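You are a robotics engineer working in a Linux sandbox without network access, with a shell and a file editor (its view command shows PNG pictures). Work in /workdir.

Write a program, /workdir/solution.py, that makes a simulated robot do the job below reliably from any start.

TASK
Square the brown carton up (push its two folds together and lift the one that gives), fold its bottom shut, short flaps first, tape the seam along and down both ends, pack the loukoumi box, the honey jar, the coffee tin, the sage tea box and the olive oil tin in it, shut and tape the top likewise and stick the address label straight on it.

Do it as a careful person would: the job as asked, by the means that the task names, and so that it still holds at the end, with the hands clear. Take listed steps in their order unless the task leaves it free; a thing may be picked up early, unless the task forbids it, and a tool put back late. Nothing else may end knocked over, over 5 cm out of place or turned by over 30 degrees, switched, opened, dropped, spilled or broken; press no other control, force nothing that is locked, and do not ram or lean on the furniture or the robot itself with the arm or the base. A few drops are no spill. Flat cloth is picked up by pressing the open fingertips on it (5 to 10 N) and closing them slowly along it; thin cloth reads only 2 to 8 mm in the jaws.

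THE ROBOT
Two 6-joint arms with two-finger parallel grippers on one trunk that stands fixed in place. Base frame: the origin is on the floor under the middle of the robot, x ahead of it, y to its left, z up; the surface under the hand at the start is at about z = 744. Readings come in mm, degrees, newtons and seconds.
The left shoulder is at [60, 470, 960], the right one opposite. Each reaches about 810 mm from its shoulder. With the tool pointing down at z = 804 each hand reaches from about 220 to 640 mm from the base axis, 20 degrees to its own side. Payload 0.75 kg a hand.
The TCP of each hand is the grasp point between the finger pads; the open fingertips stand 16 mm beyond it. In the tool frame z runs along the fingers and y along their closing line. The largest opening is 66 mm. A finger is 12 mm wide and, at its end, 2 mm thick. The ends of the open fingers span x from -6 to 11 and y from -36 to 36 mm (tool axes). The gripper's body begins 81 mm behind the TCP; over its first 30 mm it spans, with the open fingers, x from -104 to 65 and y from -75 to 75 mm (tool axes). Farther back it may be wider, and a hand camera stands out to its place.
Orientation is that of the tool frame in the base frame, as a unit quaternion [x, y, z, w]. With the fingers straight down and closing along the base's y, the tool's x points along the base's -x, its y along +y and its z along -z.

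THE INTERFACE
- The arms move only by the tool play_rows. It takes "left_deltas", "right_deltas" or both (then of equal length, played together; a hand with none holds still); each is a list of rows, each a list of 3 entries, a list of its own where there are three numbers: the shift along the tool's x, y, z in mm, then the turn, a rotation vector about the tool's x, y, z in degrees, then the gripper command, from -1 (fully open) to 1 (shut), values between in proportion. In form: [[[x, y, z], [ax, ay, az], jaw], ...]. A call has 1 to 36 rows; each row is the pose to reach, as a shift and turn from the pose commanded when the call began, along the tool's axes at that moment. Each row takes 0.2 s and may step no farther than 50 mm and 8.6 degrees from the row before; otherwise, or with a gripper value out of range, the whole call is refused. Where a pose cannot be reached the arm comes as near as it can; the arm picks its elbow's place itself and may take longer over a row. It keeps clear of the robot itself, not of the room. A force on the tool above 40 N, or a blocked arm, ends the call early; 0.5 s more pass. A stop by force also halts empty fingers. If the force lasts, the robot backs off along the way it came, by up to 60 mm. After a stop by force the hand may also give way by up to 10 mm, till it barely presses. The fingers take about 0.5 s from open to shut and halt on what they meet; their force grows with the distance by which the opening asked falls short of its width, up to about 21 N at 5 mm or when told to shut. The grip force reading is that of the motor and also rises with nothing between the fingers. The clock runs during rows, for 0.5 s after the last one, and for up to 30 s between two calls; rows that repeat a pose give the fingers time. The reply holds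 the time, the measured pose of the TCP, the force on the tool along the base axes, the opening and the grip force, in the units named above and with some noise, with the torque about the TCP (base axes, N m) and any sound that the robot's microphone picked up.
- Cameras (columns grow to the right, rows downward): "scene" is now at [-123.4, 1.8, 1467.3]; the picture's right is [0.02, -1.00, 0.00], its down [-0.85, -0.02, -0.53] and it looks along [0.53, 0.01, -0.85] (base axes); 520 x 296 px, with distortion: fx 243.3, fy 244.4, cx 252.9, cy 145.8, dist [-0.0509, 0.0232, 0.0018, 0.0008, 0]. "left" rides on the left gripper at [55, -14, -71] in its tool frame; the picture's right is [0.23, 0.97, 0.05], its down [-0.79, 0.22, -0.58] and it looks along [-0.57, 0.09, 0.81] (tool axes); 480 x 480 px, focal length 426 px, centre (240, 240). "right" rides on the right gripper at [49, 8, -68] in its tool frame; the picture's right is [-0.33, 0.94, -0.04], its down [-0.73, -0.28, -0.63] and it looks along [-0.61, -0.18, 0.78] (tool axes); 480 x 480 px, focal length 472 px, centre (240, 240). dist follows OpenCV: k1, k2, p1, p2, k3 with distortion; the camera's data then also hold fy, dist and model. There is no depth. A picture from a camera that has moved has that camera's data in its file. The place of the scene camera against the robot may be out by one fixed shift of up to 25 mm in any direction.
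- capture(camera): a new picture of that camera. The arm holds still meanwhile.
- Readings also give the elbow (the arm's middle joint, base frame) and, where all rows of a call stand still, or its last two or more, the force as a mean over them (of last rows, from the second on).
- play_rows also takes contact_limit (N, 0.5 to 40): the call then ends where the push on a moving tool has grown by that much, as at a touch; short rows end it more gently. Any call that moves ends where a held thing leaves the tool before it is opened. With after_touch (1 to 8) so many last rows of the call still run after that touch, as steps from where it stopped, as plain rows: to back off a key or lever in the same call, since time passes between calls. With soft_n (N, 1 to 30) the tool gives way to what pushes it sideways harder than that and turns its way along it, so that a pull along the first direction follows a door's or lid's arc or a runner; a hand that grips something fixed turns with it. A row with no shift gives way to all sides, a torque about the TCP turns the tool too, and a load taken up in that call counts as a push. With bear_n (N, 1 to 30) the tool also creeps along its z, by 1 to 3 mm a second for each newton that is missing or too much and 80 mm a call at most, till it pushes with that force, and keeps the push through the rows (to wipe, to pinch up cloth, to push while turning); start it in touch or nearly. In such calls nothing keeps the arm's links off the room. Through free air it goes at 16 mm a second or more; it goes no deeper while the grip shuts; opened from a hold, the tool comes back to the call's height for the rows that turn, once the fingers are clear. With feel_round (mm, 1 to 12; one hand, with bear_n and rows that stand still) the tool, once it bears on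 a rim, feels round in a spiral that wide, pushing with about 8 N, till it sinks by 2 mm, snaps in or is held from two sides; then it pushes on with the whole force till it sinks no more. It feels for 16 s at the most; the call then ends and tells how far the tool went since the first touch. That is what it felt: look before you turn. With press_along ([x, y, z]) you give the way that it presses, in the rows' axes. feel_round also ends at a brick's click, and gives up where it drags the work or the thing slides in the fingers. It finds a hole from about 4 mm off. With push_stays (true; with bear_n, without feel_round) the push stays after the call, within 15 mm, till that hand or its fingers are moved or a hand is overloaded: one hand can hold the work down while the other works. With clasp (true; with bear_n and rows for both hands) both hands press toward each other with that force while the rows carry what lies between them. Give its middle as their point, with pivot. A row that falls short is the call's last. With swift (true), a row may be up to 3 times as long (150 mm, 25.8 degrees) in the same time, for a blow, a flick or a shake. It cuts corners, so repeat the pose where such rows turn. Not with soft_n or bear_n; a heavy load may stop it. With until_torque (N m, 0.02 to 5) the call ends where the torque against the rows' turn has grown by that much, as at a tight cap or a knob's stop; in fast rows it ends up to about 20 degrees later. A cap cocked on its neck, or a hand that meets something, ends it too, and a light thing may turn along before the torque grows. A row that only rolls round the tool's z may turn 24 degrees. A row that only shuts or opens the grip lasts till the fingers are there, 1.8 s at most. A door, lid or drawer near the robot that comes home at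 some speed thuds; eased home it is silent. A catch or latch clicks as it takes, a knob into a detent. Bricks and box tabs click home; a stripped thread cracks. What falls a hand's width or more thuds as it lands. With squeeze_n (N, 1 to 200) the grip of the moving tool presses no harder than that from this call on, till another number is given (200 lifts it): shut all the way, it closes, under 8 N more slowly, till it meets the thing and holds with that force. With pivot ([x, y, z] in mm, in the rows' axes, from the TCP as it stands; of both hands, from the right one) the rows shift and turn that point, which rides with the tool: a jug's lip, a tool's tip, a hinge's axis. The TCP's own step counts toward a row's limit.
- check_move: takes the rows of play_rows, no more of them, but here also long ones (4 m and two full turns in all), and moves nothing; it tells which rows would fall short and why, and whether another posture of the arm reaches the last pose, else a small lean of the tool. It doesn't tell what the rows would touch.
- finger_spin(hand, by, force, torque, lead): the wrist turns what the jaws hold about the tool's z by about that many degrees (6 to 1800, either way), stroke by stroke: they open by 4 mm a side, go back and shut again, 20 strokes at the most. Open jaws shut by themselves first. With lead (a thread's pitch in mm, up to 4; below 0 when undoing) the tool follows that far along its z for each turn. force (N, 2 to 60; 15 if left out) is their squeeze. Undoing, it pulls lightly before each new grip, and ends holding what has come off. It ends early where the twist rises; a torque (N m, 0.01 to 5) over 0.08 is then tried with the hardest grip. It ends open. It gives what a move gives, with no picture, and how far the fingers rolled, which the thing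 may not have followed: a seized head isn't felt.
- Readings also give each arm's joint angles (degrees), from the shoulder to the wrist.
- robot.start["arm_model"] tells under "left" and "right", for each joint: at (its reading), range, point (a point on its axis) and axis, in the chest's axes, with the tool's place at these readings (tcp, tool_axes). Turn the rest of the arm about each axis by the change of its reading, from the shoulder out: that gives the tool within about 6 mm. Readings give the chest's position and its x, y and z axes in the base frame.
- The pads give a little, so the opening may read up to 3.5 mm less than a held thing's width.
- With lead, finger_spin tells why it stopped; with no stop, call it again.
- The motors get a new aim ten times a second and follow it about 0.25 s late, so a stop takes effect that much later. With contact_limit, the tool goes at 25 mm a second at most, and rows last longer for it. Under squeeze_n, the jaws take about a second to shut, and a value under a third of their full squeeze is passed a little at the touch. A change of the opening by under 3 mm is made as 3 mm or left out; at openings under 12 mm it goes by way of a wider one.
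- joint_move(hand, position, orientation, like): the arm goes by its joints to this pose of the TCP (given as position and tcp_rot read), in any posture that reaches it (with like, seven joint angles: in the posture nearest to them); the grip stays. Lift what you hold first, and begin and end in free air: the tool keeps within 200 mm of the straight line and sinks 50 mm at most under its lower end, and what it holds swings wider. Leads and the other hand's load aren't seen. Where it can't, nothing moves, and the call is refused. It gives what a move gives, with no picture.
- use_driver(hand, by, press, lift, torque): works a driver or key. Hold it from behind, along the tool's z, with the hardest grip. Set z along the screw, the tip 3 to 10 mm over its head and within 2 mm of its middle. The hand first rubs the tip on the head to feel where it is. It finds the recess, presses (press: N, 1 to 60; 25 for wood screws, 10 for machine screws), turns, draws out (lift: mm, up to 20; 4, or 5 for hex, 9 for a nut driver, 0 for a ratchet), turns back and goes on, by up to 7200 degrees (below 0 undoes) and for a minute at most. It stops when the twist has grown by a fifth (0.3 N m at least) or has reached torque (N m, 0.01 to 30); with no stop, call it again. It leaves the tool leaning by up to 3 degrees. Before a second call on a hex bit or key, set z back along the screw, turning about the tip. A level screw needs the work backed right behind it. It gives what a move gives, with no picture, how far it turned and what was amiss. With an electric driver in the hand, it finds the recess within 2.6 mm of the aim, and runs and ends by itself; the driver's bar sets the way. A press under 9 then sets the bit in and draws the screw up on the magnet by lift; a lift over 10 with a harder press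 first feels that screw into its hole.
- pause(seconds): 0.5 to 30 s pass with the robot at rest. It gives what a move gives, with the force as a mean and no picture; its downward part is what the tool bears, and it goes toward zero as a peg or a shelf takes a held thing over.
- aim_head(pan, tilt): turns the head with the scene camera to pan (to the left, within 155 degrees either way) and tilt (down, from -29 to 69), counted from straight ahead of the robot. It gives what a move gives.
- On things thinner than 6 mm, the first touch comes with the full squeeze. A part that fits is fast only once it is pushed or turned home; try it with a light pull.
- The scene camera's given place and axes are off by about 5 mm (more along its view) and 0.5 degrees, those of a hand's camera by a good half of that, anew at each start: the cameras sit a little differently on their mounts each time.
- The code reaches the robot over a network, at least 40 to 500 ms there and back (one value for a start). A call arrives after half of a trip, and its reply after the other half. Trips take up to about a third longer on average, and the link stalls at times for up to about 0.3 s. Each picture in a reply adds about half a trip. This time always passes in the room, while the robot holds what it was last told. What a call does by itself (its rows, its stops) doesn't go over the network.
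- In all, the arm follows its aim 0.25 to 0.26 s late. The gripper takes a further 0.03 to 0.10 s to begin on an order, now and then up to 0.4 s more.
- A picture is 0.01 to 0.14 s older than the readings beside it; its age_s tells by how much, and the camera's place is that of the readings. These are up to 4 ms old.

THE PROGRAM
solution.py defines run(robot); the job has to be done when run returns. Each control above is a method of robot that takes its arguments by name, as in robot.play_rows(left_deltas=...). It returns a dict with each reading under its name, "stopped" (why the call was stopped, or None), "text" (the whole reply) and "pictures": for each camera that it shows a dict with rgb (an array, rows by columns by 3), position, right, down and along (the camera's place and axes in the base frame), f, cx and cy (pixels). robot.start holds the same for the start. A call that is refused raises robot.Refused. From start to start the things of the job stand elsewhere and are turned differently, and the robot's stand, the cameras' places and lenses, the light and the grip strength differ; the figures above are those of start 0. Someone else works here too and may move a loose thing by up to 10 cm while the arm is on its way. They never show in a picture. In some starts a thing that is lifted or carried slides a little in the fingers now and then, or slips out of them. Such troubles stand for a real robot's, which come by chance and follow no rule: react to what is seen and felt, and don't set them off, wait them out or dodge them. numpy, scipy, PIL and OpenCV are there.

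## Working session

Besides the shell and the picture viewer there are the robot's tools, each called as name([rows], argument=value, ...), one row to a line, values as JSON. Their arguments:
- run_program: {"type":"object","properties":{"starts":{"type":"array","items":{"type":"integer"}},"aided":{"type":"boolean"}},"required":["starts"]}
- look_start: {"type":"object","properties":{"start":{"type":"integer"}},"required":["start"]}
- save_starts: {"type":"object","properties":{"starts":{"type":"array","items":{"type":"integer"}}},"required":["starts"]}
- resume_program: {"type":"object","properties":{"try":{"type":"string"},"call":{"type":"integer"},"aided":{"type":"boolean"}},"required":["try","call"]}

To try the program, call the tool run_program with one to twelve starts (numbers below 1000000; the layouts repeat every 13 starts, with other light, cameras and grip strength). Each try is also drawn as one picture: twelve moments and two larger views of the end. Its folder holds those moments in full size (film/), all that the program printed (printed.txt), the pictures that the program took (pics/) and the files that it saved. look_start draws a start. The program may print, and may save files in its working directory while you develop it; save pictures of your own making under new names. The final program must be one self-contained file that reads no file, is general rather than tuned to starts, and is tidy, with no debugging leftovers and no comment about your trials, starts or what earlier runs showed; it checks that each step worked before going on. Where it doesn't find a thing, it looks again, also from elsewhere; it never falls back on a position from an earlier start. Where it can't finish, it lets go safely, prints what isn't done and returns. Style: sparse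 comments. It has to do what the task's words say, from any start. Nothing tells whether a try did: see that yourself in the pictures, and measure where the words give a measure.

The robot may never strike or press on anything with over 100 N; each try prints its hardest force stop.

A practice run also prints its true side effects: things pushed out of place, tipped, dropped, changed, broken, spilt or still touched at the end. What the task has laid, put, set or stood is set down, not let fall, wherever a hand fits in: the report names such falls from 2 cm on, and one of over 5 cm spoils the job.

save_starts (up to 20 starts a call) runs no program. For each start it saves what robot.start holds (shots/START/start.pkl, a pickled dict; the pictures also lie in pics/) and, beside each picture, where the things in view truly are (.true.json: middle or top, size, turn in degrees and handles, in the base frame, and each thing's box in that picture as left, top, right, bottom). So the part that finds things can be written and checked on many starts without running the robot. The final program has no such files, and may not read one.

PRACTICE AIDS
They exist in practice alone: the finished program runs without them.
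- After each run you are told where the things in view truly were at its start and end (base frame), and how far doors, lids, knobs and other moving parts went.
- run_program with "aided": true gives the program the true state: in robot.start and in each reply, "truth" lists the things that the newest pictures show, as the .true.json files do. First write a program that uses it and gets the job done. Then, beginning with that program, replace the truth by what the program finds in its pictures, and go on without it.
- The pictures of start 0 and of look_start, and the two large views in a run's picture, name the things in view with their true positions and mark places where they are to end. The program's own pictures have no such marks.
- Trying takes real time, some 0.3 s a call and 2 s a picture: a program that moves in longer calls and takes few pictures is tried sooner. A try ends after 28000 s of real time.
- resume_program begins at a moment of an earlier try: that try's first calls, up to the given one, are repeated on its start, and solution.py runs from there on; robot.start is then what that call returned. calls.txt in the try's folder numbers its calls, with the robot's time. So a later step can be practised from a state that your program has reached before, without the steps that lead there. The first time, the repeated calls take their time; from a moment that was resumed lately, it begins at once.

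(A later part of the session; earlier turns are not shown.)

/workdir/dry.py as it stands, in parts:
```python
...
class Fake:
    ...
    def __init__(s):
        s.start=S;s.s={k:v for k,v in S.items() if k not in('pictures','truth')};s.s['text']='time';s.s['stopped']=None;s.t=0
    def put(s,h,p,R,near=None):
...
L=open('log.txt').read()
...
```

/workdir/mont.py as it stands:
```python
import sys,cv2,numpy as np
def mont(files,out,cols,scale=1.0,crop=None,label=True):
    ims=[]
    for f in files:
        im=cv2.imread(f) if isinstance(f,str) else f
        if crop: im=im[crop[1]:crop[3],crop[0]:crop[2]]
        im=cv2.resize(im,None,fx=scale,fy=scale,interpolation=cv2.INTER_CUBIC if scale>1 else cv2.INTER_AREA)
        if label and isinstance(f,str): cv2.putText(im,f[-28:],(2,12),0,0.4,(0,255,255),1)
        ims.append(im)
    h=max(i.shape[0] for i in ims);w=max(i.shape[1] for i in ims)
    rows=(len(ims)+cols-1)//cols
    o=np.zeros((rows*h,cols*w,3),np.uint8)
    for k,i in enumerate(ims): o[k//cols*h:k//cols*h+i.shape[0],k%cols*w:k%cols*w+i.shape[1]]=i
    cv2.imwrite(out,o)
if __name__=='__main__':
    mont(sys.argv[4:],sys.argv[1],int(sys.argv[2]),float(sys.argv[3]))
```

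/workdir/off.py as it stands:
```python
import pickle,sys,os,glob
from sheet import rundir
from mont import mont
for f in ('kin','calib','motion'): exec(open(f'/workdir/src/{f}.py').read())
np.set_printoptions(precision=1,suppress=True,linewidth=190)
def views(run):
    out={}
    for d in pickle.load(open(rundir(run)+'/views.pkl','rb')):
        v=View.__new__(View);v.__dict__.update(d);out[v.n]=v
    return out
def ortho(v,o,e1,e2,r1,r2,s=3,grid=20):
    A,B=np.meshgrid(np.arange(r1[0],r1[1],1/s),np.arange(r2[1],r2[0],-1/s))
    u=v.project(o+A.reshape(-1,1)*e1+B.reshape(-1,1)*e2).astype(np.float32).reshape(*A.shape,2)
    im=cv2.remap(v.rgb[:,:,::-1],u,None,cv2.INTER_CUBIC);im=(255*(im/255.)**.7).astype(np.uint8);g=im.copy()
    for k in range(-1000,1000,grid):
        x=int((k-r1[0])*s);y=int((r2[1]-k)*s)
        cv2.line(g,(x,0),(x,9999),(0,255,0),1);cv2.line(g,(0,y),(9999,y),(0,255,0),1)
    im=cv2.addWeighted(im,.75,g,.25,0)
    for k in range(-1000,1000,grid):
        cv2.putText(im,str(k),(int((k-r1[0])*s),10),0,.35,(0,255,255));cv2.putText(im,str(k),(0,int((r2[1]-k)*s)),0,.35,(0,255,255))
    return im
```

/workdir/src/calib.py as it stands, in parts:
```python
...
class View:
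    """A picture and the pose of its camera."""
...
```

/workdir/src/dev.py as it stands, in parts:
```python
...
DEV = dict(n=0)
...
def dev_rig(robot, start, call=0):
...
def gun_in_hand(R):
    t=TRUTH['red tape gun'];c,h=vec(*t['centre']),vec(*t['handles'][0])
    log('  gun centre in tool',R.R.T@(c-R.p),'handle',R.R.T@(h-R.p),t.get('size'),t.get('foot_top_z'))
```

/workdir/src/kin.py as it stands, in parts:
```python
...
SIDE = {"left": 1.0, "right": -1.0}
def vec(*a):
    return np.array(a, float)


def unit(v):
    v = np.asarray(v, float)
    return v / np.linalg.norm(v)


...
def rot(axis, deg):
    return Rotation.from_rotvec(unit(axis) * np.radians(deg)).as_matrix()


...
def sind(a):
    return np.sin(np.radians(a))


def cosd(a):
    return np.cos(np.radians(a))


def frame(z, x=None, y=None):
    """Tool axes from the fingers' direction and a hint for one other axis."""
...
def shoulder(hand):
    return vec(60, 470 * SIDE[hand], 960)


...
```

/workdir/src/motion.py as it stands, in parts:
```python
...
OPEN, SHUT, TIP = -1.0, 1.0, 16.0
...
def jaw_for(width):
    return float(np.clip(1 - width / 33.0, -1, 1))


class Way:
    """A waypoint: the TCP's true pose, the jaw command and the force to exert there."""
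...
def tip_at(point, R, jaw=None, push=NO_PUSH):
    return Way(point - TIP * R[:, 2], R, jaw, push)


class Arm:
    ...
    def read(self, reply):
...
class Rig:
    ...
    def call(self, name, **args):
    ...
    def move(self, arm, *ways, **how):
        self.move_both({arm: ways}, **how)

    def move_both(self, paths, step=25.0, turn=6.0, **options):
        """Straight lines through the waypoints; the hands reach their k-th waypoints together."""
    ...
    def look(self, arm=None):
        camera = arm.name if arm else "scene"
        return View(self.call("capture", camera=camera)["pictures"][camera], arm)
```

View /workdir/v/a.png

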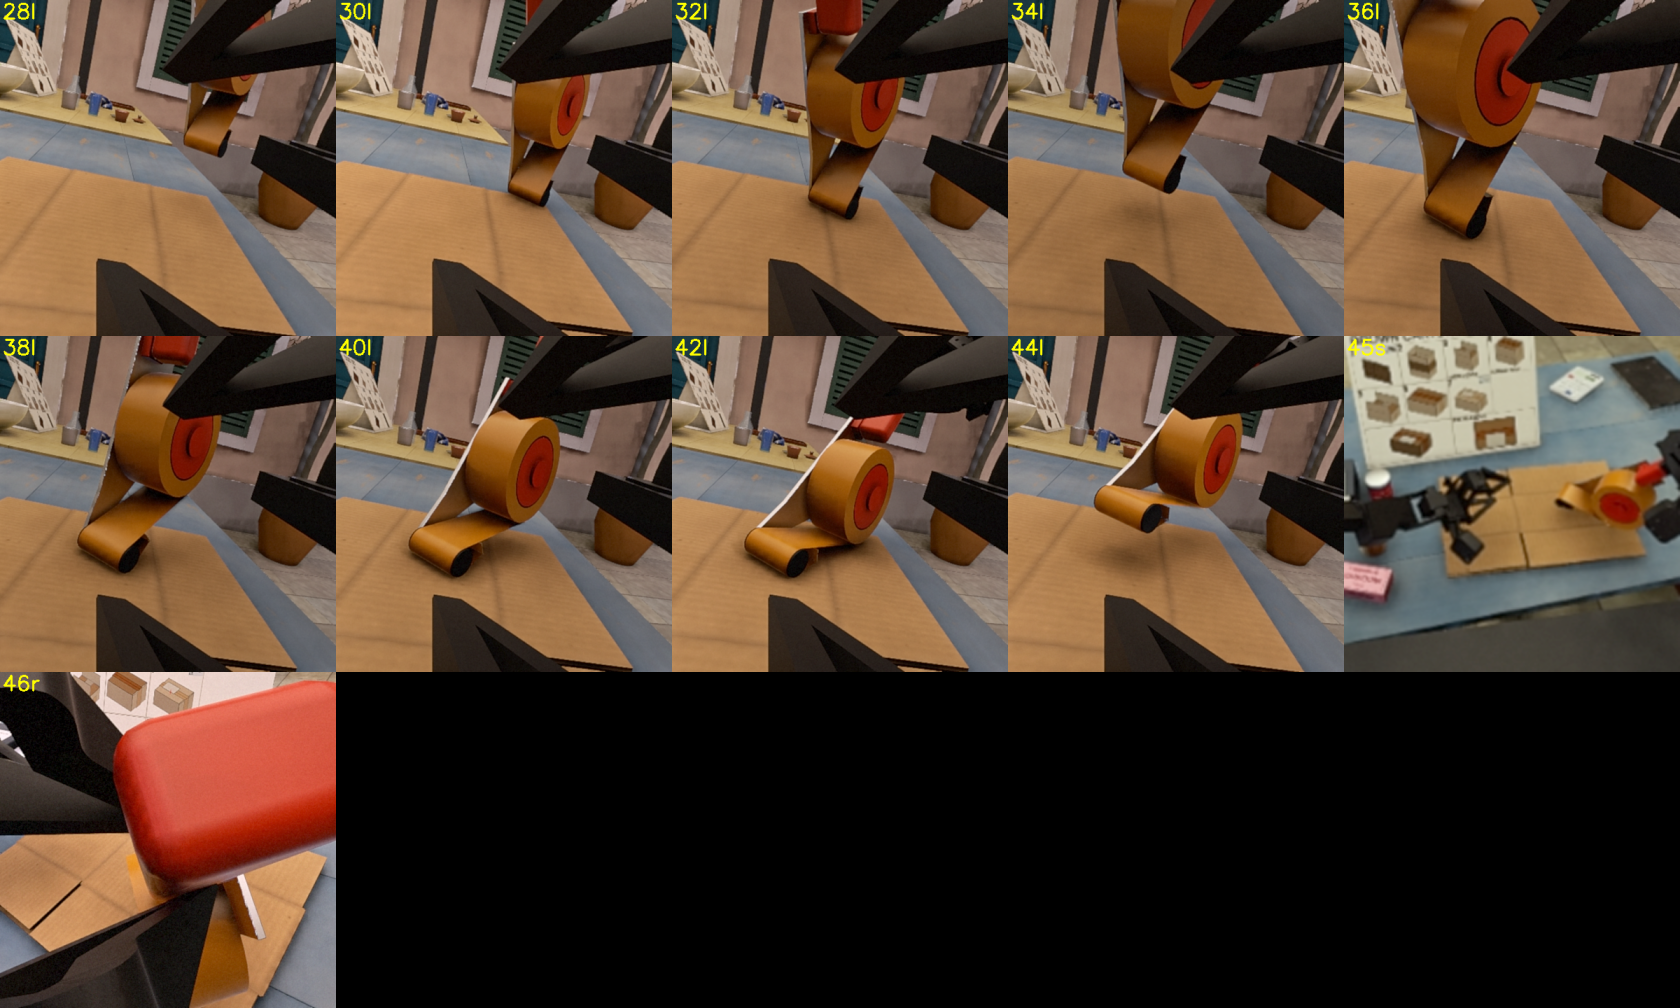

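```bash
cd /workdir; cat > e5.py <<'E'
def main(robot):
    g=dev_rig(robot,1,27);L,R=g.arms;T=g.table
    u=vec(-.624,0,.782);G=np.column_stack([u,Y,np.cross(u,Y)]);rol=vec(-131.9,-33,188.3)
    R.load=3.5;R.load_at=vec(-65,16,96);R.push_at=rol
    def W(p,d,f=0,go=vec(.64,.768,0)):
        w=np.cross(-Z,-go);M=rot(w,-d)@np.column_stack([-Z,-go,w]);RR=M@G.T
        return Way(p-RR@rol,RR,push=-f*Z)
    def at(y,z): return vec(345,-390,T+26+z)+(y+380)*vec(.64,.768,0)
    g.move(R,W(at(-320,30),-30),W(at(-320,-8),-30,10),step=5);g.look(L);gun_in_hand(R)
    g.move(R,W(at(-270,-8),-30,10),step=5);g.look(L);gun_in_hand(R)
    g.move(R,W(at(-270,0),-30),W(at(-240,30),-30),step=5);g.look(L);gun_in_hand(R)
    g.move(R,W(at(-220,0),-30),W(at(-220,-8),-30,10),step=5);g.look(L);gun_in_hand(R)
    for d in (0,20,35):
        g.move(R,W(at(-220,-3),d,5),step=10,turn=3);g.look(L);gun_in_hand(R)
    g.move(R,W(at(-220,40),35),step=5);g.look(L);g.look()
E
./mk e5.py;python3 dry.py 19 27
```

```text
dry ok
```

resume_program(try="019_start1", call=27, aided=true)

```text
start 1: the program ran to its end; ended at 80 s after 18 calls; force stops 0; side effects: parcel gun is still touched; picture: runs/020_start1/film.png
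truly, at the start (base frame, mm): brown carton middle [457.0, -129.0, 734.0], turned -91.0 degrees; loukoumi box middle [330.0, 147.0, 750.0], turned -108.0 degrees; brown carton inside top [412.0, -129.0, 816.0], turned -91.0 degrees; honey jar middle [419.0, 130.0, 764.0], turned -179.0 degrees; coffee tin middle [550.0, 115.0, 766.0], turned -69.0 degrees; sage tea box middle [400.0, 317.0, 768.0], turned -157.0 degrees; olive oil tin middle [270.0, 275.0, 766.0], turned 2.0 degrees; address label middle [519.0, 220.0, 808.0], turned -86.0 degrees; brown carton left bottom flap middle [370.0, -88.0, 741.0], turned to 0.0 degrees (shut 90.0, open 0.0); brown carton front bottom flap middle [365.0, -128.0, 734.0], turned to 0.0 degrees (shut 90.0, open 0.0); label feeder middle [545.0, 222.0, 770.0], turned -86.0 degrees; brown carton left wall middle [458.0, -89.0, 741.0], turned to 2.0 degrees (shut 90.0, open 0.0); brown carton back bottom flap middle [363.0, -288.0, 744.0], turned to 0.0 degrees (shut 90.0, open 0.0); brown carton back wall middle [454.0, -289.0, 744.0], turned to 178.0 degrees (shut 90.0, open 0.0); brown carton left top flap middle [545.0, -91.0, 741.0], turned to 0.0 degrees (shut 90.0, open 0.0); brown carton front top flap middle [548.0, -131.0, 734.0], turned to 0.0 degrees (shut 90.0, open 0.0)
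truly, at the end (base frame, mm): loukoumi box middle [330.0, 147.0, 750.0], turned -108.0 degrees; brown carton inside top [412.0, -129.0, 816.0], turned -91.0 degrees; honey jar middle [419.0, 130.0, 764.0], turned -179.0 degrees; coffee tin middle [550.0, 115.0, 766.0], turned -69.0 degrees; sage tea box middle [400.0, 317.0, 768.0], turned -157.0 degrees; olive oil tin middle [270.0, 275.0, 766.0], turned 2.0 degrees; address label middle [519.0, 220.0, 808.0], turned -86.0 degrees; brown carton left wall middle [458.0, -89.0, 741.0], turned to 2.0 degrees (shut 90.0, open 0.0); red tape gun middle [369.0, -359.0, 884.0], turned 52.0 degrees; brown carton left bottom flap middle [370.0, -88.0, 741.0], turned to -0.0 degrees (shut 90.0, open 0.0); brown carton front bottom flap middle [366.0, -128.0, 734.0], turned to 0.0 degrees (shut 90.0, open 0.0); brown carton left top flap middle [545.0, -91.0, 741.0], turned to -0.0 degrees (shut 90.0, open 0.0); brown carton back wall middle [454.0, -289.0, 744.0], turned to 178.0 degrees (shut 90.0, open 0.0); brown carton back bottom flap middle [363.0, -288.0, 743.0], turned to 0.4 degrees (shut 90.0, open 0.0); brown carton back top flap middle [545.0, -291.0, 744.0], turned to 0.0 degrees (shut 90.0, open 0.0); brown carton right wall middle [453.0, -330.0, 737.0], turned to 2.0 degrees (shut 90.0, open 0.0)
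truly, parts that move: brown carton left bottom flap turns from 90 (shut) to 0 (open) degrees: 0 at the start, 0 to 0 on the way, -0 at the end; brown carton front bottom flap turns from 90 (shut) to 0 (open) degrees: 0 at the start, 0 to 0 on the way, 0 at the end; brown carton left wall turns from 90 (shut) to 0 (open) degrees: 2 at the start, 2 to 2 on the way, 2 at the end; brown carton back bottom flap turns from 90 (shut) to 0 (open) degrees: 0 at the start, 0 to 0.4 on the way, 0.4 at the end; brown carton back wall turns from 90 (shut) to 0 (open) degrees: 178 at the start, 178 to 178 on the way, 178 at the end; brown carton left top flap turns from 90 (shut) to 0 (open) degrees: 0 at the start, 0 to 0 on the way, -0 at the end; brown carton front top flap turns from 90 (shut) to 0 (open) degrees: 0 at the start, 0 to 0 on the way, 0 at the end; brown carton back top flap turns from 90 (shut) to 0 (open) degrees: 0 at the start, 0 to 0 on the way, 0 at the end
```

```bash
cd /workdir; ./lg | grep -v " l p" | sed 's/bbf.*lw=2//; s/.307.*//'; python3 sheet.py last lrs 1 999 5 0.6
```

```text
28 r p [392 -320 1036] e [-0.2 -0.1 0.1] [0.1 -0.2 -0.3] q [46 12 91 -45 100 -101] F [2 2 -5] w 21.6
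29 r p [427 -268 966] e [-0.6 1 0.5] [-0 0.9 1.1] q [48 26 82 -44 96 -98] F [1 3 12] w 21.9
30 pic left  [gun [398, -325, 900] y-129 t89]
 gun centre in tool [-44.2 20.8 78 ] handle [13.8 0.7 5.1] 
31 r p [459 -233 963] e [-0.1 -2.4 -2.7] [-0.6 2.2 1.5] q [48 37 65 -44 102 -104] F [-10 -11 3] w 21.9
32 pic left  [gun [429, -292, 900] y-129 t89]
 gun centre in tool [-43.4 22.8 77.4] handle [13.5 1.4 4.8] 
33 r p [478 -207 1006] e [-0.5 -0.1 2.2] [0.3 -0.8 -0.7] q [48 44 45 -47 112 -109] F [-13 -14 -8] w 21.6
34 pic left  [gun [451, -262, 938] y-129 t91]
 gun centre in tool [-43.8 18.7 77.8] handle [14.4 1.2 4.5] 
35 r p [492 -191 966] e [0.3 0.6 0.9] [-0.6 1.1 1.6] q [49 51 39 -47 111 -111] F [5 7 12] w 21.9
36 pic left  [gun [463, -250, 902] y-128 t90]
 gun centre in tool [-43.7 21.7 77.7] handle [14.1 0.8 4.4] 
37 r p [416 -286 987] e [0.6 -2.9 2 ] [-0 -0.4 -0.3] q [47 6 105 -45 71 -77] F [6 5 4] w 21.6
38 pic left  [gun [414, -309, 899] y-168 t89]
 gun centre in tool [-44.7 19.1 76.4] handle [14.4 -0.5 4.7] 
39 r p [367 -343 958] e [0.4 -1.3 -1.1] [0.9 -0.2 -1 ] q [45 -13 135 -57 47 -52] F [5 6 1] w 21.6
40 pic left  [gun [387, -338, 870] y53 t89]
 gun centre in tool [-45.4 15.1 77.1] handle [13.9 -1.2 5.1] 
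41 r p [335 -381 922] e [-0.1 -1.1 -2.3] [0.9 0.5 -1.1] q [41 -21 155 -85 33 -16] F [4 6 0] w 21.6
42 pic left  [gun [370, -358, 841] y52 t89]
 gun centre in tool [-45.5 13.7 77.8] handle [13.7 -1.9 5.8] 
43 r p [334 -380 966] e [-0.5 -0.4 -1.2] [-0.5 0.2 0.4] q [41 -30 151 -67 37 -39] F [2 -0 -10] w 21.6
44 pic left  [gun [369, -359, 884] y52 t90]
45 pic scene  [gun [369, -359, 884] y52 t90]
9
```

View /workdir/v/a.png

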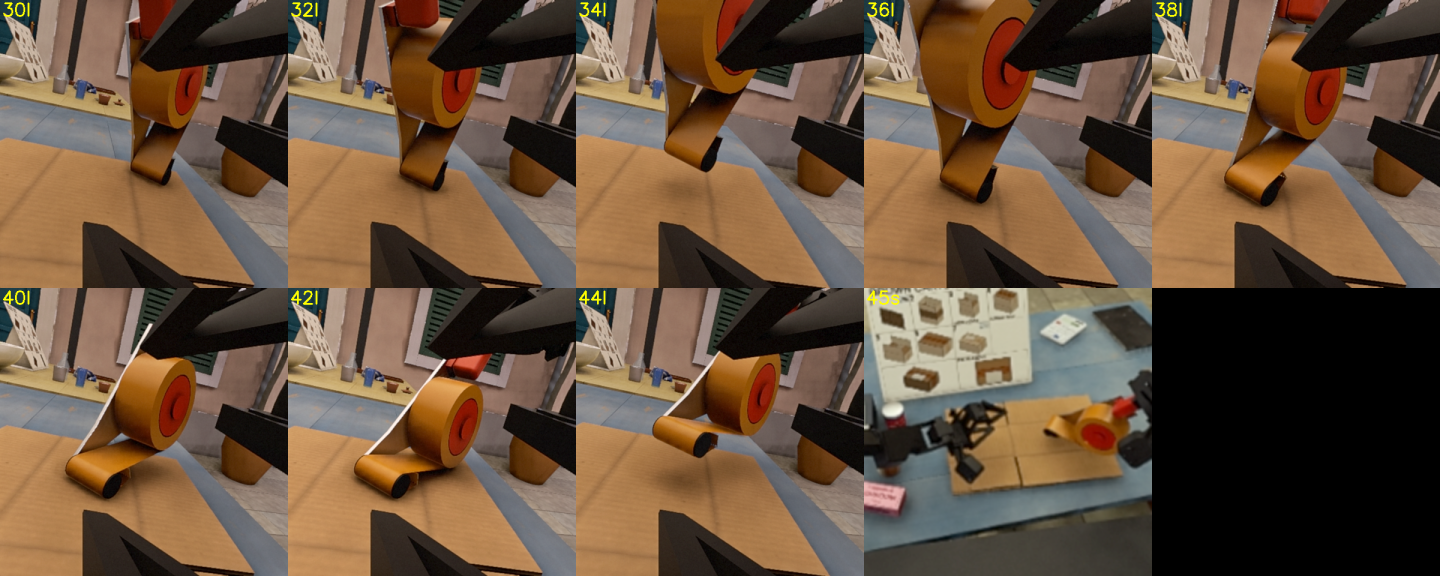

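```bash
cd /workdir; cat >> off.py <<'E'
import json
def shot(st):
    S=pickle.load(open(f'/workdir/shots/{st}/start.pkl','rb'));TR={}
    for f in glob.glob(f'/workdir/shots/{st}/pics/*.true.json'):
        d=json.load(open(f))
        for t in (d if isinstance(d,list) else d['things']): TR[t['name']]=t
    return S,TR
E
cat > t.py <<'E'
from off import *
ims=[]
for st in range(13):
    S,TR=shot(st);v=View(S['pictures']['scene']);T=TR['label feeder']['foot_top_z'][0]
    im=ortho(v,T*Z,-Y,X,(-500,800),(100,1000),.32,100)
    cv2.putText(im,str(st),(20,280),0,.7,(255,255,255),2)
    for h in SIDE:
        s=shoulder(h);cv2.circle(im,(int((500-s[1])*.32),int((1000-s[0])*.32)),int(600*.32),(255,255,255))
    ims.append(im);g=TR.get('red tape gun');print(st,T,g and (g['centre'],g['yaw']),TR.get('leaflet',{}).get('centre'))
mont(ims,'v/a.png',4,1)
E
python3 t.py
```

```text
0 744.0 None None
1 732.0 None NoneTraceback (most recent call last):
  File "/workdir/t.py", line 4, in <module>
    S,TR=shot(st);v=View(S['pictures']['scene']);T=TR['label feeder']['foot_top_z'][0]
                                                   ~~^^^^^^^^^^^^^^^^
KeyError: 'label feeder'
```

View /workdir/v/a.png

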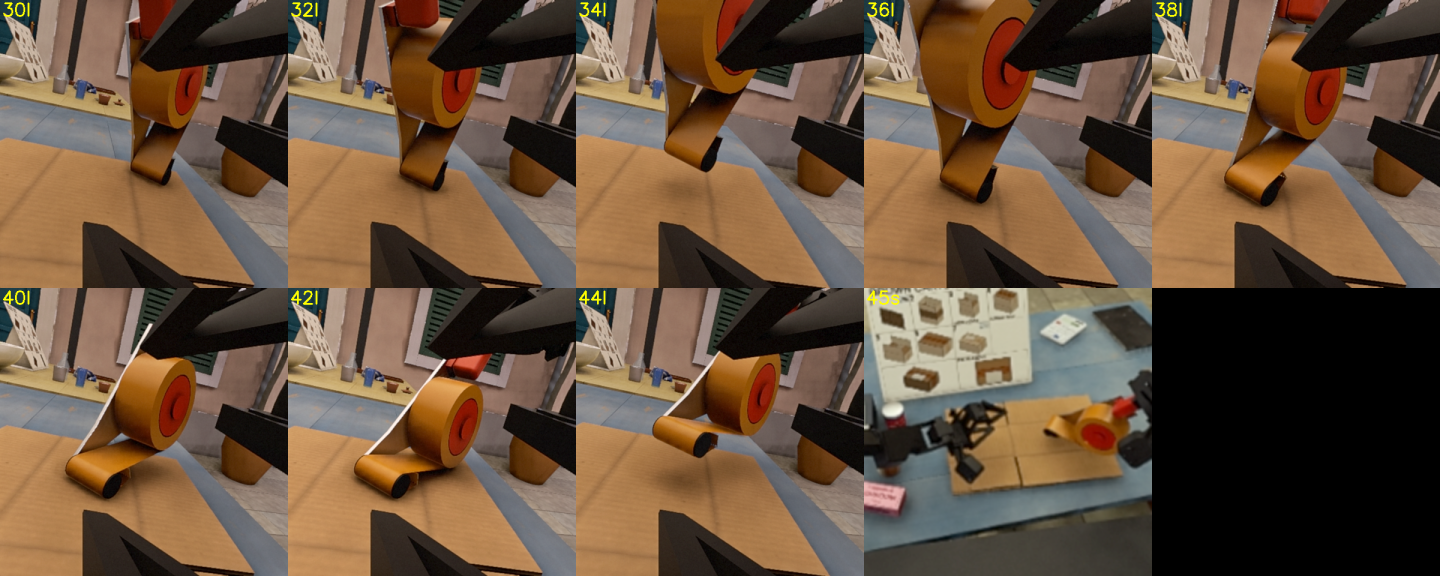

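```bash
cd /workdir; sed -i "s/T=TR\['label feeder'\]\['foot_top_z'\]\[0\]/T=min(t['foot_top_z'][0] for t in TR.values() if 'foot_top_z' in t)/" t.py; rm v/a.png; python3 t.py
```

```text
0 744.0 None None
1 732.0 None None
2 744.0 None None
3 742.0 None None
4 730.0 None None
5 739.0 None None
6 731.0 None None
7 740.0 None None
8 731.0 None None
9 730.0 None None
10 743.0 None None
11 739.0 None None
12 736.0 None None
```

View /workdir/v/a.png

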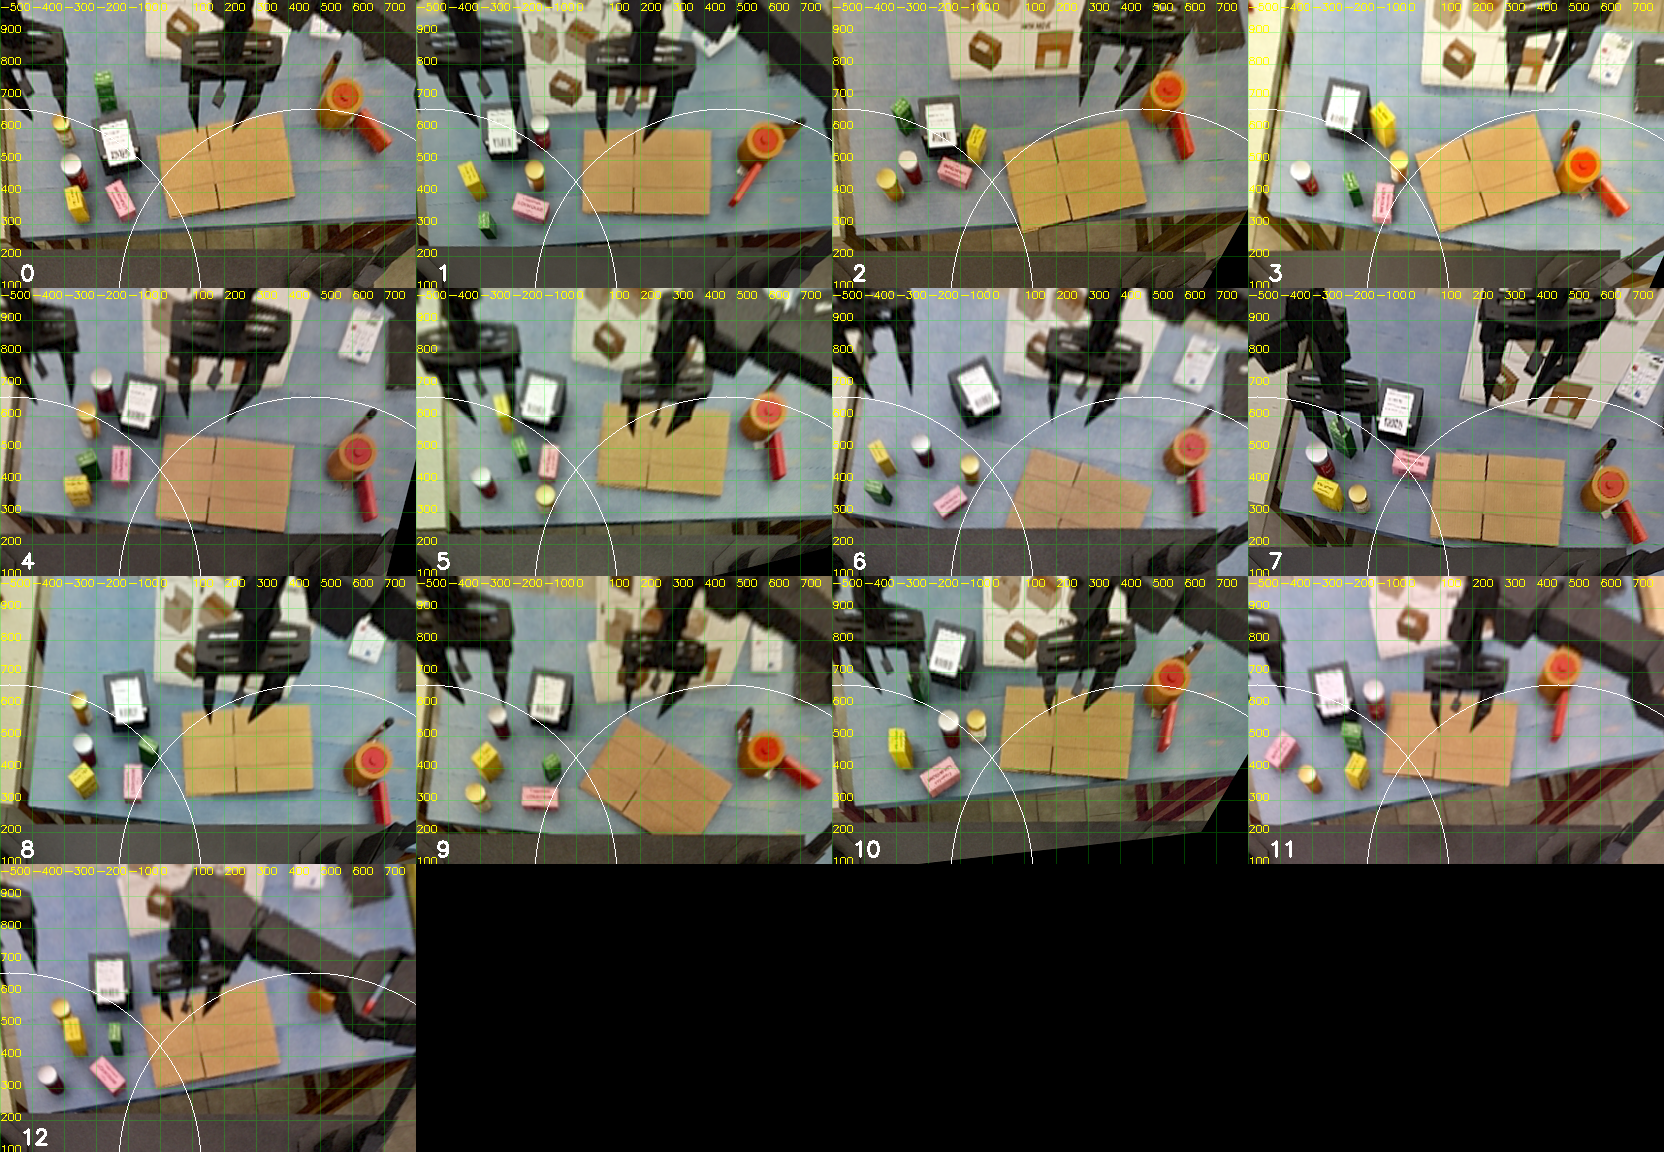

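```bash
cd /workdir; cat > e3.py <<'E'
def main(robot):
    g=dev_rig(robot,0,21);L,R=g.arms;T=g.table
    a=vec(cosd(-73),sind(-73),0);b=np.cross(Z,a);c=vec(450,-175,T)
    def P(u,v,z): return c+u*a+v*b+z*Z
    V=-30
    RL=frame(a*sind(45)-Z*cosd(45),x=-a)
    def F(t,k,jaw,f,down=0,inn=0):
        RR=frame(-a*sind(k)-Z*cosd(k),y=-a)
        p=P(120+160*cosd(t),V,4+160*sind(t));d=unit(P(-120,V,4)-p)
        return tip_at(p+inn*RR[:,2],RR,jaw,push=d*f-down*(a*cosd(t)+Z*sind(t)))
    def G(u,z,f=0): return tip_at(P(u,-20,z),RL,push=a*f)
    g.move_both({L:[G(-124,8,4)],R:[F(45,55,SHUT,4)]},turn=3);g.look()
    g.move(R,*[F(46,55,jaw_for(w),4,0,w/2) for w in (8,12,16,20,24,24)]);g.look();g.look(R)
    g.move(R,F(55,50,None,4,0,12),F(65,45,None,4,0,10),F(75,40,None,3,3,8),step=8);g.look()
    g.move(R,F(75,40,None,3,8,8))
    g.move(L,G(-130,20),G(-200,140));g.look()
    for t in (90,105,120):
        g.move(R,F(t-7,35,None,3,8,6),F(t,30,None,3,8,6),step=8);g.look()
    g.move(R,*[F(t,35,None,1,3,6) for t in (110,100,95,90)],step=8);g.look()
    g.move(R,F(90,35,None,0,0,-60),step=8);g.look()
    g.call('pause',seconds=30);g.look()
E
./mk e3.py; python3 dry.py 13 21
```

```text
dry ok
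```

resume_program(try="013_start0", call=21, aided=true)

```text
start 0: the program ran to its end; ended at 85 s after 24 calls; force stops 0; side effects: none; picture: runs/021_start0/film.png
truly, at the start (base frame, mm): loukoumi box middle [358.0, 102.0, 761.0], turned 27.0 degrees; brown carton inside top [418.0, -147.0, 828.0], turned -81.0 degrees; honey jar middle [561.0, 271.0, 775.0], turned -93.0 degrees; coffee tin middle [426.0, 236.0, 782.0], turned 5.0 degrees; sage tea box middle [335.0, 230.0, 779.0], turned -167.0 degrees; olive oil tin middle [671.0, 144.0, 782.0], turned -80.0 degrees; address label middle [486.0, 102.0, 819.0], turned -76.0 degrees; brown carton left bottom flap middle [370.0, -115.0, 753.0], turned to 0.0 degrees (shut 90.0, open 0.0); brown carton front bottom flap middle [372.0, -155.0, 746.0], turned to 0.0 degrees (shut 90.0, open 0.0); label feeder middle [511.0, 108.0, 782.0], turned -76.0 degrees; brown carton left wall middle [456.0, -101.0, 753.0], turned to 2.0 degrees (shut 90.0, open 0.0); brown carton back bottom flap middle [398.0, -313.0, 756.0], turned to 0.0 degrees (shut 90.0, open 0.0); brown carton left top flap middle [542.0, -87.0, 753.0], turned to 0.0 degrees (shut 90.0, open 0.0); brown carton back wall middle [488.0, -298.0, 756.0], turned to 178.0 degrees (shut 90.0, open 0.0); brown carton front top flap middle [552.0, -126.0, 746.0], turned to 0.0 degrees (shut 90.0, open 0.0); brown carton back top flap middle [578.0, -284.0, 756.0], turned to 0.0 degrees (shut 90.0, open 0.0)
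truly, at the end (base frame, mm): brown carton middle [402.0, -105.0, 746.0], turned -81.0 degrees; loukoumi box middle [358.0, 102.0, 761.0], turned 27.0 degrees; brown carton inside top [358.0, -112.0, 828.0], turned -81.0 degrees; coffee tin middle [426.0, 236.0, 782.0], turned 5.0 degrees; sage tea box middle [335.0, 230.0, 779.0], turned -167.0 degrees; olive oil tin middle [671.0, 144.0, 782.0], turned -80.0 degrees; address label middle [486.0, 102.0, 819.0], turned -76.0 degrees; brown carton left wall middle [394.0, -50.0, 796.0], turned to 35.2 degrees (shut 90.0, open 0.0); brown carton left bottom flap middle [307.0, -63.0, 796.0], turned to 0.3 degrees (shut 90.0, open 0.0); brown carton left top flap middle [480.0, -36.0, 796.0], turned to 0.1 degrees (shut 90.0, open 0.0); brown carton back wall middle [423.0, -234.0, 842.0], turned to 144.8 degrees (shut 90.0, open 0.0); brown carton back top flap middle [513.0, -219.0, 842.0], turned to 0.0 degrees (shut 90.0, open 0.0); brown carton right wall middle [432.0, -289.0, 793.0], turned to 35.2 degrees (shut 90.0, open 0.0); brown carton right top flap middle [518.0, -275.0, 793.0], turned to 0.2 degrees (shut 90.0, open 0.0); label feeder middle [511.0, 108.0, 782.0], turned -76.0 degrees; brown carton back bottom flap middle [333.0, -248.0, 842.0], turned to 0.0 degrees (shut 90.0, open 0.0)
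truly, parts that move: brown carton left bottom flap turns from 90 (shut) to 0 (open) degrees: 0 at the start, 0 to 0.3 on the way, 0.3 at the end; brown carton front bottom flap turns from 90 (shut) to 0 (open) degrees: 0 at the start, 0 to 0 on the way, 0 at the end; brown carton left wall turns from 90 (shut) to 0 (open) degrees: 2 at the start, 2 to 103.6 on the way, 35.2 at the end; brown carton back bottom flap turns from 90 (shut) to 0 (open) degrees: 0 at the start, 0 to 0 on the way, 0 at the end; brown carton left top flap turns from 90 (shut) to 0 (open) degrees: 0 at the start, 0 to 0.1 on the way, 0.1 at the end; brown carton back wall turns from 90 (shut) to 0 (open) degrees: 178 at the start, 76.4 to 178 on the way, 144.8 at the end; brown carton front top flap turns from 90 (shut) to 0 (open) degrees: 0 at the start, 0 to 0.3 on the way, 0.3 at the end; brown carton back top flap turns from 90 (shut) to 0 (open) degrees: 0 at the start, 0 to 0 on the way, 0 at the end
```

```bash
cd /workdir; ./lg | grep -v " l p" | sed -E 's/ [a-z]+f=-?0//g'; python3 sheet.py last sr 1 999 6 0.45
```

```text
23 r p [490 -431 873] e [-0 -3.6 -0.3] [-0.2 0 -0.2] q [-9 29 93 35 74 -34] F [2 -2 -4] w 0.0
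24 r p [494 -425 871] e [0.6 -5.6 0.4] [-0.2 -0.1 -0.8] q [-13 41 82 46 91 -45] F [-10 -1 2] w 0.0
25 pic scene [carton [447, -168, 753] y-73 t2] bw=142 [in [406, -178, 837] y-73] lw=38 rw=38
26 r p [490 -416 866] e [0.4 -8.5 0.4] [0.3 -0.2 -1.1] q [-12 40 84 47 90 -46] F [13 -7 -5] w 23.9
27 pic scene [carton [448, -168, 749] y-73 t1] bw=130 lw=50 rw=50
28 pic right [carton [448, -168, 749] y-73 t1] bw=130 lw=50 rw=50
29 r p [471 -349 907] e [0.9 -6.3 -1.2] [-0.1 0.3 -0.7] q [-0 26 93 39 79 -33] F [11 -4 1] w 24.3
30 pic scene [carton [448, -169, 749] y-73 t1] bw=101 lw=79 rw=79
31 r p [471 -349 907] e [0.9 -6.3 -1.2] [-0.1 0.1 -0.8] q [-0 26 93 39 78 -33] F [4 -3 5] w 24.3
33 pic scene [carton [405, -93, 833] y-80 t30] bw=118 [in [399, -128, 919] y-80] lw=62 rw=62
34 r p [456 -310 904] e [-1.9 -7.1 -13.1] [-0.9 1.4 -0.2] q [9 22 95 31 72 -22] F [12 -0 -3] w 23.6
35 pic scene [carton [412, -83, 822] y-77 t30] bw=100 [in [393, -131, 899] y-77] lw=80 rw=80
36 r p [445 -273 898] e [-0.9 -9.4 -13 ] [-1.1 1.4 -0.5] q [14 22 97 32 68 -18] F [9 -1 -0] w 23.6
37 pic scene [carton [419, -75, 814] y-72 t34] bw=82 [in [393, -132, 883] y-72] lw=98 rw=98
38 r p [447 -257 902] e [12.8 -30.7 6.3] [-0.2 -0.6 -1.7] q [16 21 97 34 65 -17] F [-14 -21 30] w 24.3
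39 pic scene [carton [422, -71, 815] y-70 t36] bw=76 [in [397, -131, 882] y-70] lw=104 rw=104
40 r p [456 -306 913] e [-1.9 -2 -3.1] [-0.4 0.4 0.1] q [7 22 95 36 74 -26] F [-10 -1 -0] w 23.9
41 pic scene [carton [410, -85, 826] y-78 t30] bw=98 [in [394, -131, 905] y-78] lw=82 rw=82
42 r p [468 -341 971] e [-1.3 -0.3 1.2] [-0.2 0.5 0.1] q [3 19 87 34 85 -23] F [2 1 -6] w 23.9
43 pic scene [carton [402, -105, 746] y-81 t0] bw=145 [in [358, -112, 828] y-81] lw=35 rw=35
45 pic scene [carton [402, -105, 746] y-81 t0] bw=145 [in [358, -112, 828] y-81] lw=35 rw=35
11
```

View /workdir/v/a.png

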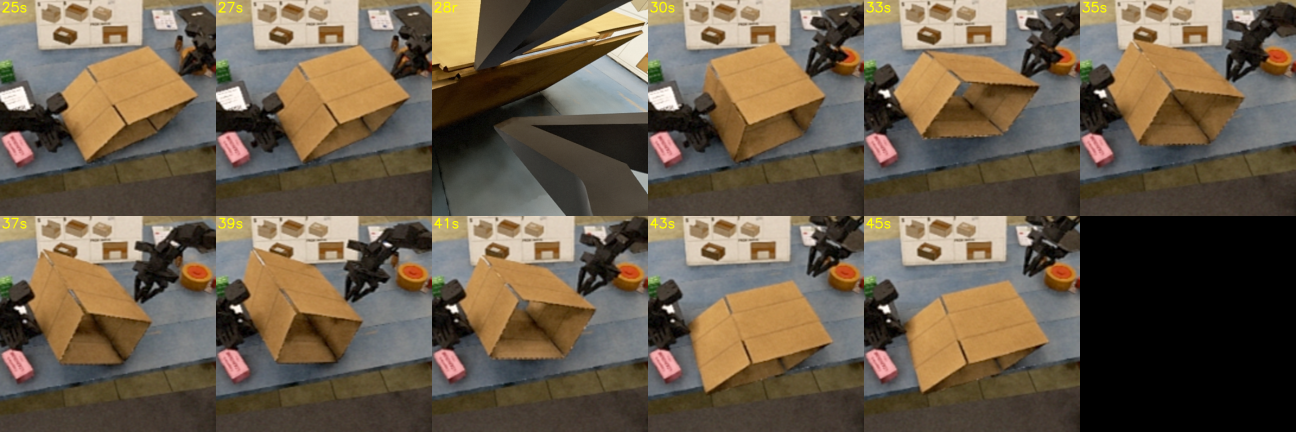

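```bash
cd /workdir; cat > e3.py <<'E'
def main(robot):
    g=dev_rig(robot,0,29);L,R=g.arms;T=g.table
    a=vec(cosd(-73),sind(-73),0);b=np.cross(Z,a);c=vec(448,-169,T)
    def P(u,v,z): return c+u*a+v*b+z*Z
    V=-30
    def F(t,k,jaw,f,down=0,inn=0):
        RR=frame(-a*sind(k)-Z*cosd(k),y=-a)
        p=P(120+160*cosd(t),V,4+160*sind(t));d=unit(P(-120,V,4)-p)
        return tip_at(p+inn*RR[:,2],RR,jaw,push=d*f-down*(a*cosd(t)+Z*sind(t)))
    g.move(R,F(88,40,None,0,0,10),step=5);g.look()
    for k in range(5): robot.pause(seconds=30)
    DEV['n']+=5
    g.look()
    for t in (75,60,45,30):
        g.move(R,F(t+7,50,None,0,0,10),F(t,50,None,0,0,10),step=4);g.look()
    g.move(R,F(30,50,None,0,0,-30),step=4);g.look()
E
./mk e3.py; python3 dry.py 21 29
```

```text
dry ok
```

resume_program(try="021_start0", call=29, aided=true)

```text
start 0: the program ran to its end; ended at 210 s after 19 calls; force stops 0; side effects: gift carton left is still touched; picture: runs/022_start0/film.png
truly, at the start (base frame, mm): loukoumi box middle [358.0, 102.0, 761.0], turned 27.0 degrees; brown carton inside top [418.0, -147.0, 828.0], turned -81.0 degrees; honey jar middle [561.0, 271.0, 775.0], turned -93.0 degrees; coffee tin middle [426.0, 236.0, 782.0], turned 5.0 degrees; sage tea box middle [335.0, 230.0, 779.0], turned -167.0 degrees; olive oil tin middle [671.0, 144.0, 782.0], turned -80.0 degrees; address label middle [486.0, 102.0, 819.0], turned -76.0 degrees; brown carton left bottom flap middle [370.0, -115.0, 753.0], turned to 0.0 degrees (shut 90.0, open 0.0); brown carton front bottom flap middle [372.0, -155.0, 746.0], turned to 0.0 degrees (shut 90.0, open 0.0); label feeder middle [511.0, 108.0, 782.0], turned -76.0 degrees; brown carton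 left wall middle [456.0, -101.0, 753.0], turned to 2.0 degrees (shut 90.0, open 0.0); brown carton back bottom flap middle [398.0, -313.0, 756.0], turned to 0.0 degrees (shut 90.0, open 0.0); brown carton left top flap middle [542.0, -87.0, 753.0], turned to 0.0 degrees (shut 90.0, open 0.0); brown carton back wall middle [488.0, -298.0, 756.0], turned to 178.0 degrees (shut 90.0, open 0.0); brown carton front top flap middle [552.0, -126.0, 746.0], turned to 0.0 degrees (shut 90.0, open 0.0); brown carton back top flap middle [578.0, -284.0, 756.0], turned to 0.0 degrees (shut 90.0, open 0.0)
truly, at the end (base frame, mm): brown carton middle [446.0, -170.0, 750.0], turned -74.0 degrees; loukoumi box middle [358.0, 102.0, 761.0], turned 27.0 degrees; brown carton inside top [404.0, -185.0, 832.0], turned -74.0 degrees; honey jar middle [561.0, 271.0, 775.0], turned -93.0 degrees; coffee tin middle [426.0, 236.0, 782.0], turned 5.0 degrees; sage tea box middle [335.0, 230.0, 779.0], turned -167.0 degrees; olive oil tin middle [671.0, 144.0, 782.0], turned -80.0 degrees; address label middle [486.0, 102.0, 819.0], turned -76.0 degrees; brown carton left wall middle [430.0, -116.0, 805.0], turned to 37.9 degrees (shut 90.0, open 0.0); brown carton left bottom flap middle [346.0, -141.0, 805.0], turned to 0.0 degrees (shut 90.0, open 0.0); brown carton right wall middle [499.0, -348.0, 793.0], turned to 37.9 degrees (shut 90.0, open 0.0); brown carton left top flap middle [514.0, -91.0, 805.0], turned to 0.0 degrees (shut 90.0, open 0.0); brown carton right bottom flap middle [415.0, -373.0, 793.0], turned to -0.0 degrees (shut 90.0, open 0.0); brown carton front bottom flap middle [358.0, -196.0, 750.0], turned to -0.0 degrees (shut 90.0, open 0.0); brown carton back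 wall middle [483.0, -294.0, 848.0], turned to 142.1 degrees (shut 90.0, open 0.0); brown carton right top flap middle [583.0, -323.0, 793.0], turned to -0.0 degrees (shut 90.0, open 0.0)
truly, parts that move: brown carton left bottom flap turns from 90 (shut) to 0 (open) degrees: 0 at the start, 0 to 0 on the way, 0 at the end; brown carton front bottom flap turns from 90 (shut) to 0 (open) degrees: 0 at the start, 0 to 0 on the way, -0 at the end; brown carton left wall turns from 90 (shut) to 0 (open) degrees: 2 at the start, 2 to 93.3 on the way, 37.9 at the end; brown carton back bottom flap turns from 90 (shut) to 0 (open) degrees: 0 at the start, 0 to 0 on the way, 0 at the end; brown carton left top flap turns from 90 (shut) to 0 (open) degrees: 0 at the start, 0 to 0 on the way, 0 at the end; brown carton back wall turns from 90 (shut) to 0 (open) degrees: 178 at the start, 86.7 to 178 on the way, 142.1 at the end; brown carton front top flap turns from 90 (shut) to 0 (open) degrees: 0 at the start, 0 to 0 on the way, 0 at the end; brown carton back top flap turns from 90 (shut) to 0 (open) degrees: 0 at the start, 0 to 0 on the way, 0 at the end
```

```bash
cd /workdir; ./lg | grep -v " l p" | sed -E 's/ [a-z]+f=-?0//g'
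```

```text
30 r p [471 -351 907] e [0.6 -2.1 -0 ] [0 0 -0.4] q [-0 26 93 39 79 -33] F [8 -2 -1] w 23.9
31 r p [460 -311 913] e [3.3 -9.4 0.9] [-0.2 0.1 -1.4] q [5 23 95 41 75 -29] F [12 -3 -2] w 23.6
32 pic scene [carton [448, -169, 750] y-73 t2] bw=87 lw=93 rw=93
38 pic scene [carton [448, -169, 750] y-73 t2] bw=87 lw=93 rw=93
39 r p [468 -339 907] e [-0.2 -2.4 0.8] [-0 -0 -0.1] q [-2 29 93 47 83 -38] F [-10 0 0] w 23.9
40 pic scene [carton [446, -170, 750] y-74 t2] bw=97 lw=83 rw=83
41 r p [481 -378 894] e [2.2 -4.6 3.4] [0.2 -0.2 -0.6] q [-7 33 89 46 85 -41] F [-9 -0 4] w 24.3
42 pic scene [carton [446, -170, 750] y-74 t2] bw=112 lw=68 rw=68
43 r p [492 -414 869] e [2.9 -8.9 4.4] [0.2 -0.5 -1.1] q [-11 37 85 44 87 -44] F [-10 -2 6] w 24.3
44 pic scene [carton [446, -170, 750] y-74 t2] bw=128 [in [404, -184, 832] y-74] lw=52 rw=52
45 r p [499 -442 836] e [2.4 -12.9 3.7] [0 -0.6 -1.6] q [-14 43 82 43 86 -47] F [-7 -2 7] w 23.9
46 pic scene [carton [446, -169, 750] y-74 t2] bw=145 [in [404, -183, 831] y-74] lw=35 rw=35
47 r p [506 -459 860] e [0.5 -0.7 2.1] [0 -0.2 -0.1] q [-15 43 77 41 92 -45] F [-5 2 -2] w 23.9
48 pic scene [carton [446, -170, 750] y-74 t2] bw=142 [in [404, -185, 832] y-74] lw=38 rw=38
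```

```bash
cd /workdir; python3 - <<'E'
s=open('e3.py').read()
s=s[:s.index("    for k in range(5)")]+"""    g.move(R,F(88,40,None,0,0,-20),step=2);g.look()
    g.move(R,F(88,40,None,0,0,-50),step=3);g.look()
    g.move(L,Way(L.aim.p-15*a+3*Z,L.aim.R),Way(L.aim.p-30*a+60*Z,L.aim.R),step=3);g.look()
    g.call('pause',seconds=30);g.look()
"""
open('e3.py','w').write(s)
E
./mk e3.py; python3 dry.py 21 29
```

```text
dry ok
```

resume_program(try="021_start0", call=29, aided=true)

```text
start 0: the program ran to its end; ended at 87 s after 12 calls; force stops 0; side effects: none; picture: runs/023_start0/film.png
truly, at the start (base frame, mm): loukoumi box middle [358.0, 102.0, 761.0], turned 27.0 degrees; brown carton inside top [418.0, -147.0, 828.0], turned -81.0 degrees; honey jar middle [561.0, 271.0, 775.0], turned -93.0 degrees; coffee tin middle [426.0, 236.0, 782.0], turned 5.0 degrees; sage tea box middle [335.0, 230.0, 779.0], turned -167.0 degrees; olive oil tin middle [671.0, 144.0, 782.0], turned -80.0 degrees; address label middle [486.0, 102.0, 819.0], turned -76.0 degrees; brown carton left bottom flap middle [370.0, -115.0, 753.0], turned to 0.0 degrees (shut 90.0, open 0.0); brown carton front bottom flap middle [372.0, -155.0, 746.0], turned to 0.0 degrees (shut 90.0, open 0.0); label feeder middle [511.0, 108.0, 782.0], turned -76.0 degrees; brown carton left wall middle [456.0, -101.0, 753.0], turned to 2.0 degrees (shut 90.0, open 0.0); brown carton back bottom flap middle [398.0, -313.0, 756.0], turned to 0.0 degrees (shut 90.0, open 0.0); brown carton left top flap middle [542.0, -87.0, 753.0], turned to 0.0 degrees (shut 90.0, open 0.0); brown carton back wall middle [488.0, -298.0, 756.0], turned to 178.0 degrees (shut 90.0, open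 0.0); brown carton front top flap middle [552.0, -126.0, 746.0], turned to 0.0 degrees (shut 90.0, open 0.0); brown carton back top flap middle [578.0, -284.0, 756.0], turned to 0.0 degrees (shut 90.0, open 0.0)
truly, at the end (base frame, mm): brown carton middle [442.0, -178.0, 746.0], turned -76.0 degrees; loukoumi box middle [358.0, 102.0, 761.0], turned 27.0 degrees; brown carton inside top [399.0, -189.0, 828.0], turned -76.0 degrees; honey jar middle [561.0, 271.0, 775.0], turned -93.0 degrees; coffee tin middle [426.0, 236.0, 782.0], turned 5.0 degrees; sage tea box middle [335.0, 230.0, 779.0], turned -167.0 degrees; olive oil tin middle [671.0, 144.0, 782.0], turned -80.0 degrees; address label middle [486.0, 102.0, 819.0], turned -76.0 degrees; brown carton left wall middle [429.0, -125.0, 794.0], turned to 33.3 degrees (shut 90.0, open 0.0); brown carton back wall middle [476.0, -307.0, 838.0], turned to 146.7 degrees (shut 90.0, open 0.0); brown carton left bottom flap middle [344.0, -147.0, 794.0], turned to 0.0 degrees (shut 90.0, open 0.0); brown carton back bottom flap middle [387.0, -330.0, 838.0], turned to 0.0 degrees (shut 90.0, open 0.0); brown carton left top flap middle [514.0, -104.0, 794.0], turned to 0.0 degrees (shut 90.0, open 0.0); brown carton back top flap middle [564.0, -285.0, 838.0], turned to 0.0 degrees (shut 90.0, open 0.0); brown carton right bottom flap middle [404.0, -382.0, 790.0], turned to -0.0 degrees (shut 90.0, open 0.0); label feeder middle [511.0, 108.0, 782.0], turned -76.0 degrees
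truly, parts that move: brown carton left bottom flap turns from 90 (shut) to 0 (open) degrees: 0 at the start, 0 to 0 on the way, 0 at the end; brown carton front bottom flap turns from 90 (shut) to 0 (open) degrees: 0 at the start, 0 to 0.2 on the way, 0.2 at the end; brown carton left wall turns from 90 (shut) to 0 (open) degrees: 2 at the start, 2 to 93.2 on the way, 33.3 at the end; brown carton back bottom flap turns from 90 (shut) to 0 (open) degrees: 0 at the start, 0 to 0 on the way, 0 at the end; brown carton left top flap turns from 90 (shut) to 0 (open) degrees: 0 at the start, 0 to 0 on the way, 0 at the end; brown carton back wall turns from 90 (shut) to 0 (open) degrees: 178 at the start, 86.8 to 178 on the way, 146.7 at the end; brown carton front top flap turns from 90 (shut) to 0 (open) degrees: 0 at the start, 0 to 0.9 on the way, 0.9 at the end; brown carton back top flap turns from 90 (shut) to 0 (open) degrees: 0 at the start, 0 to 0 on the way, 0 at the end
```

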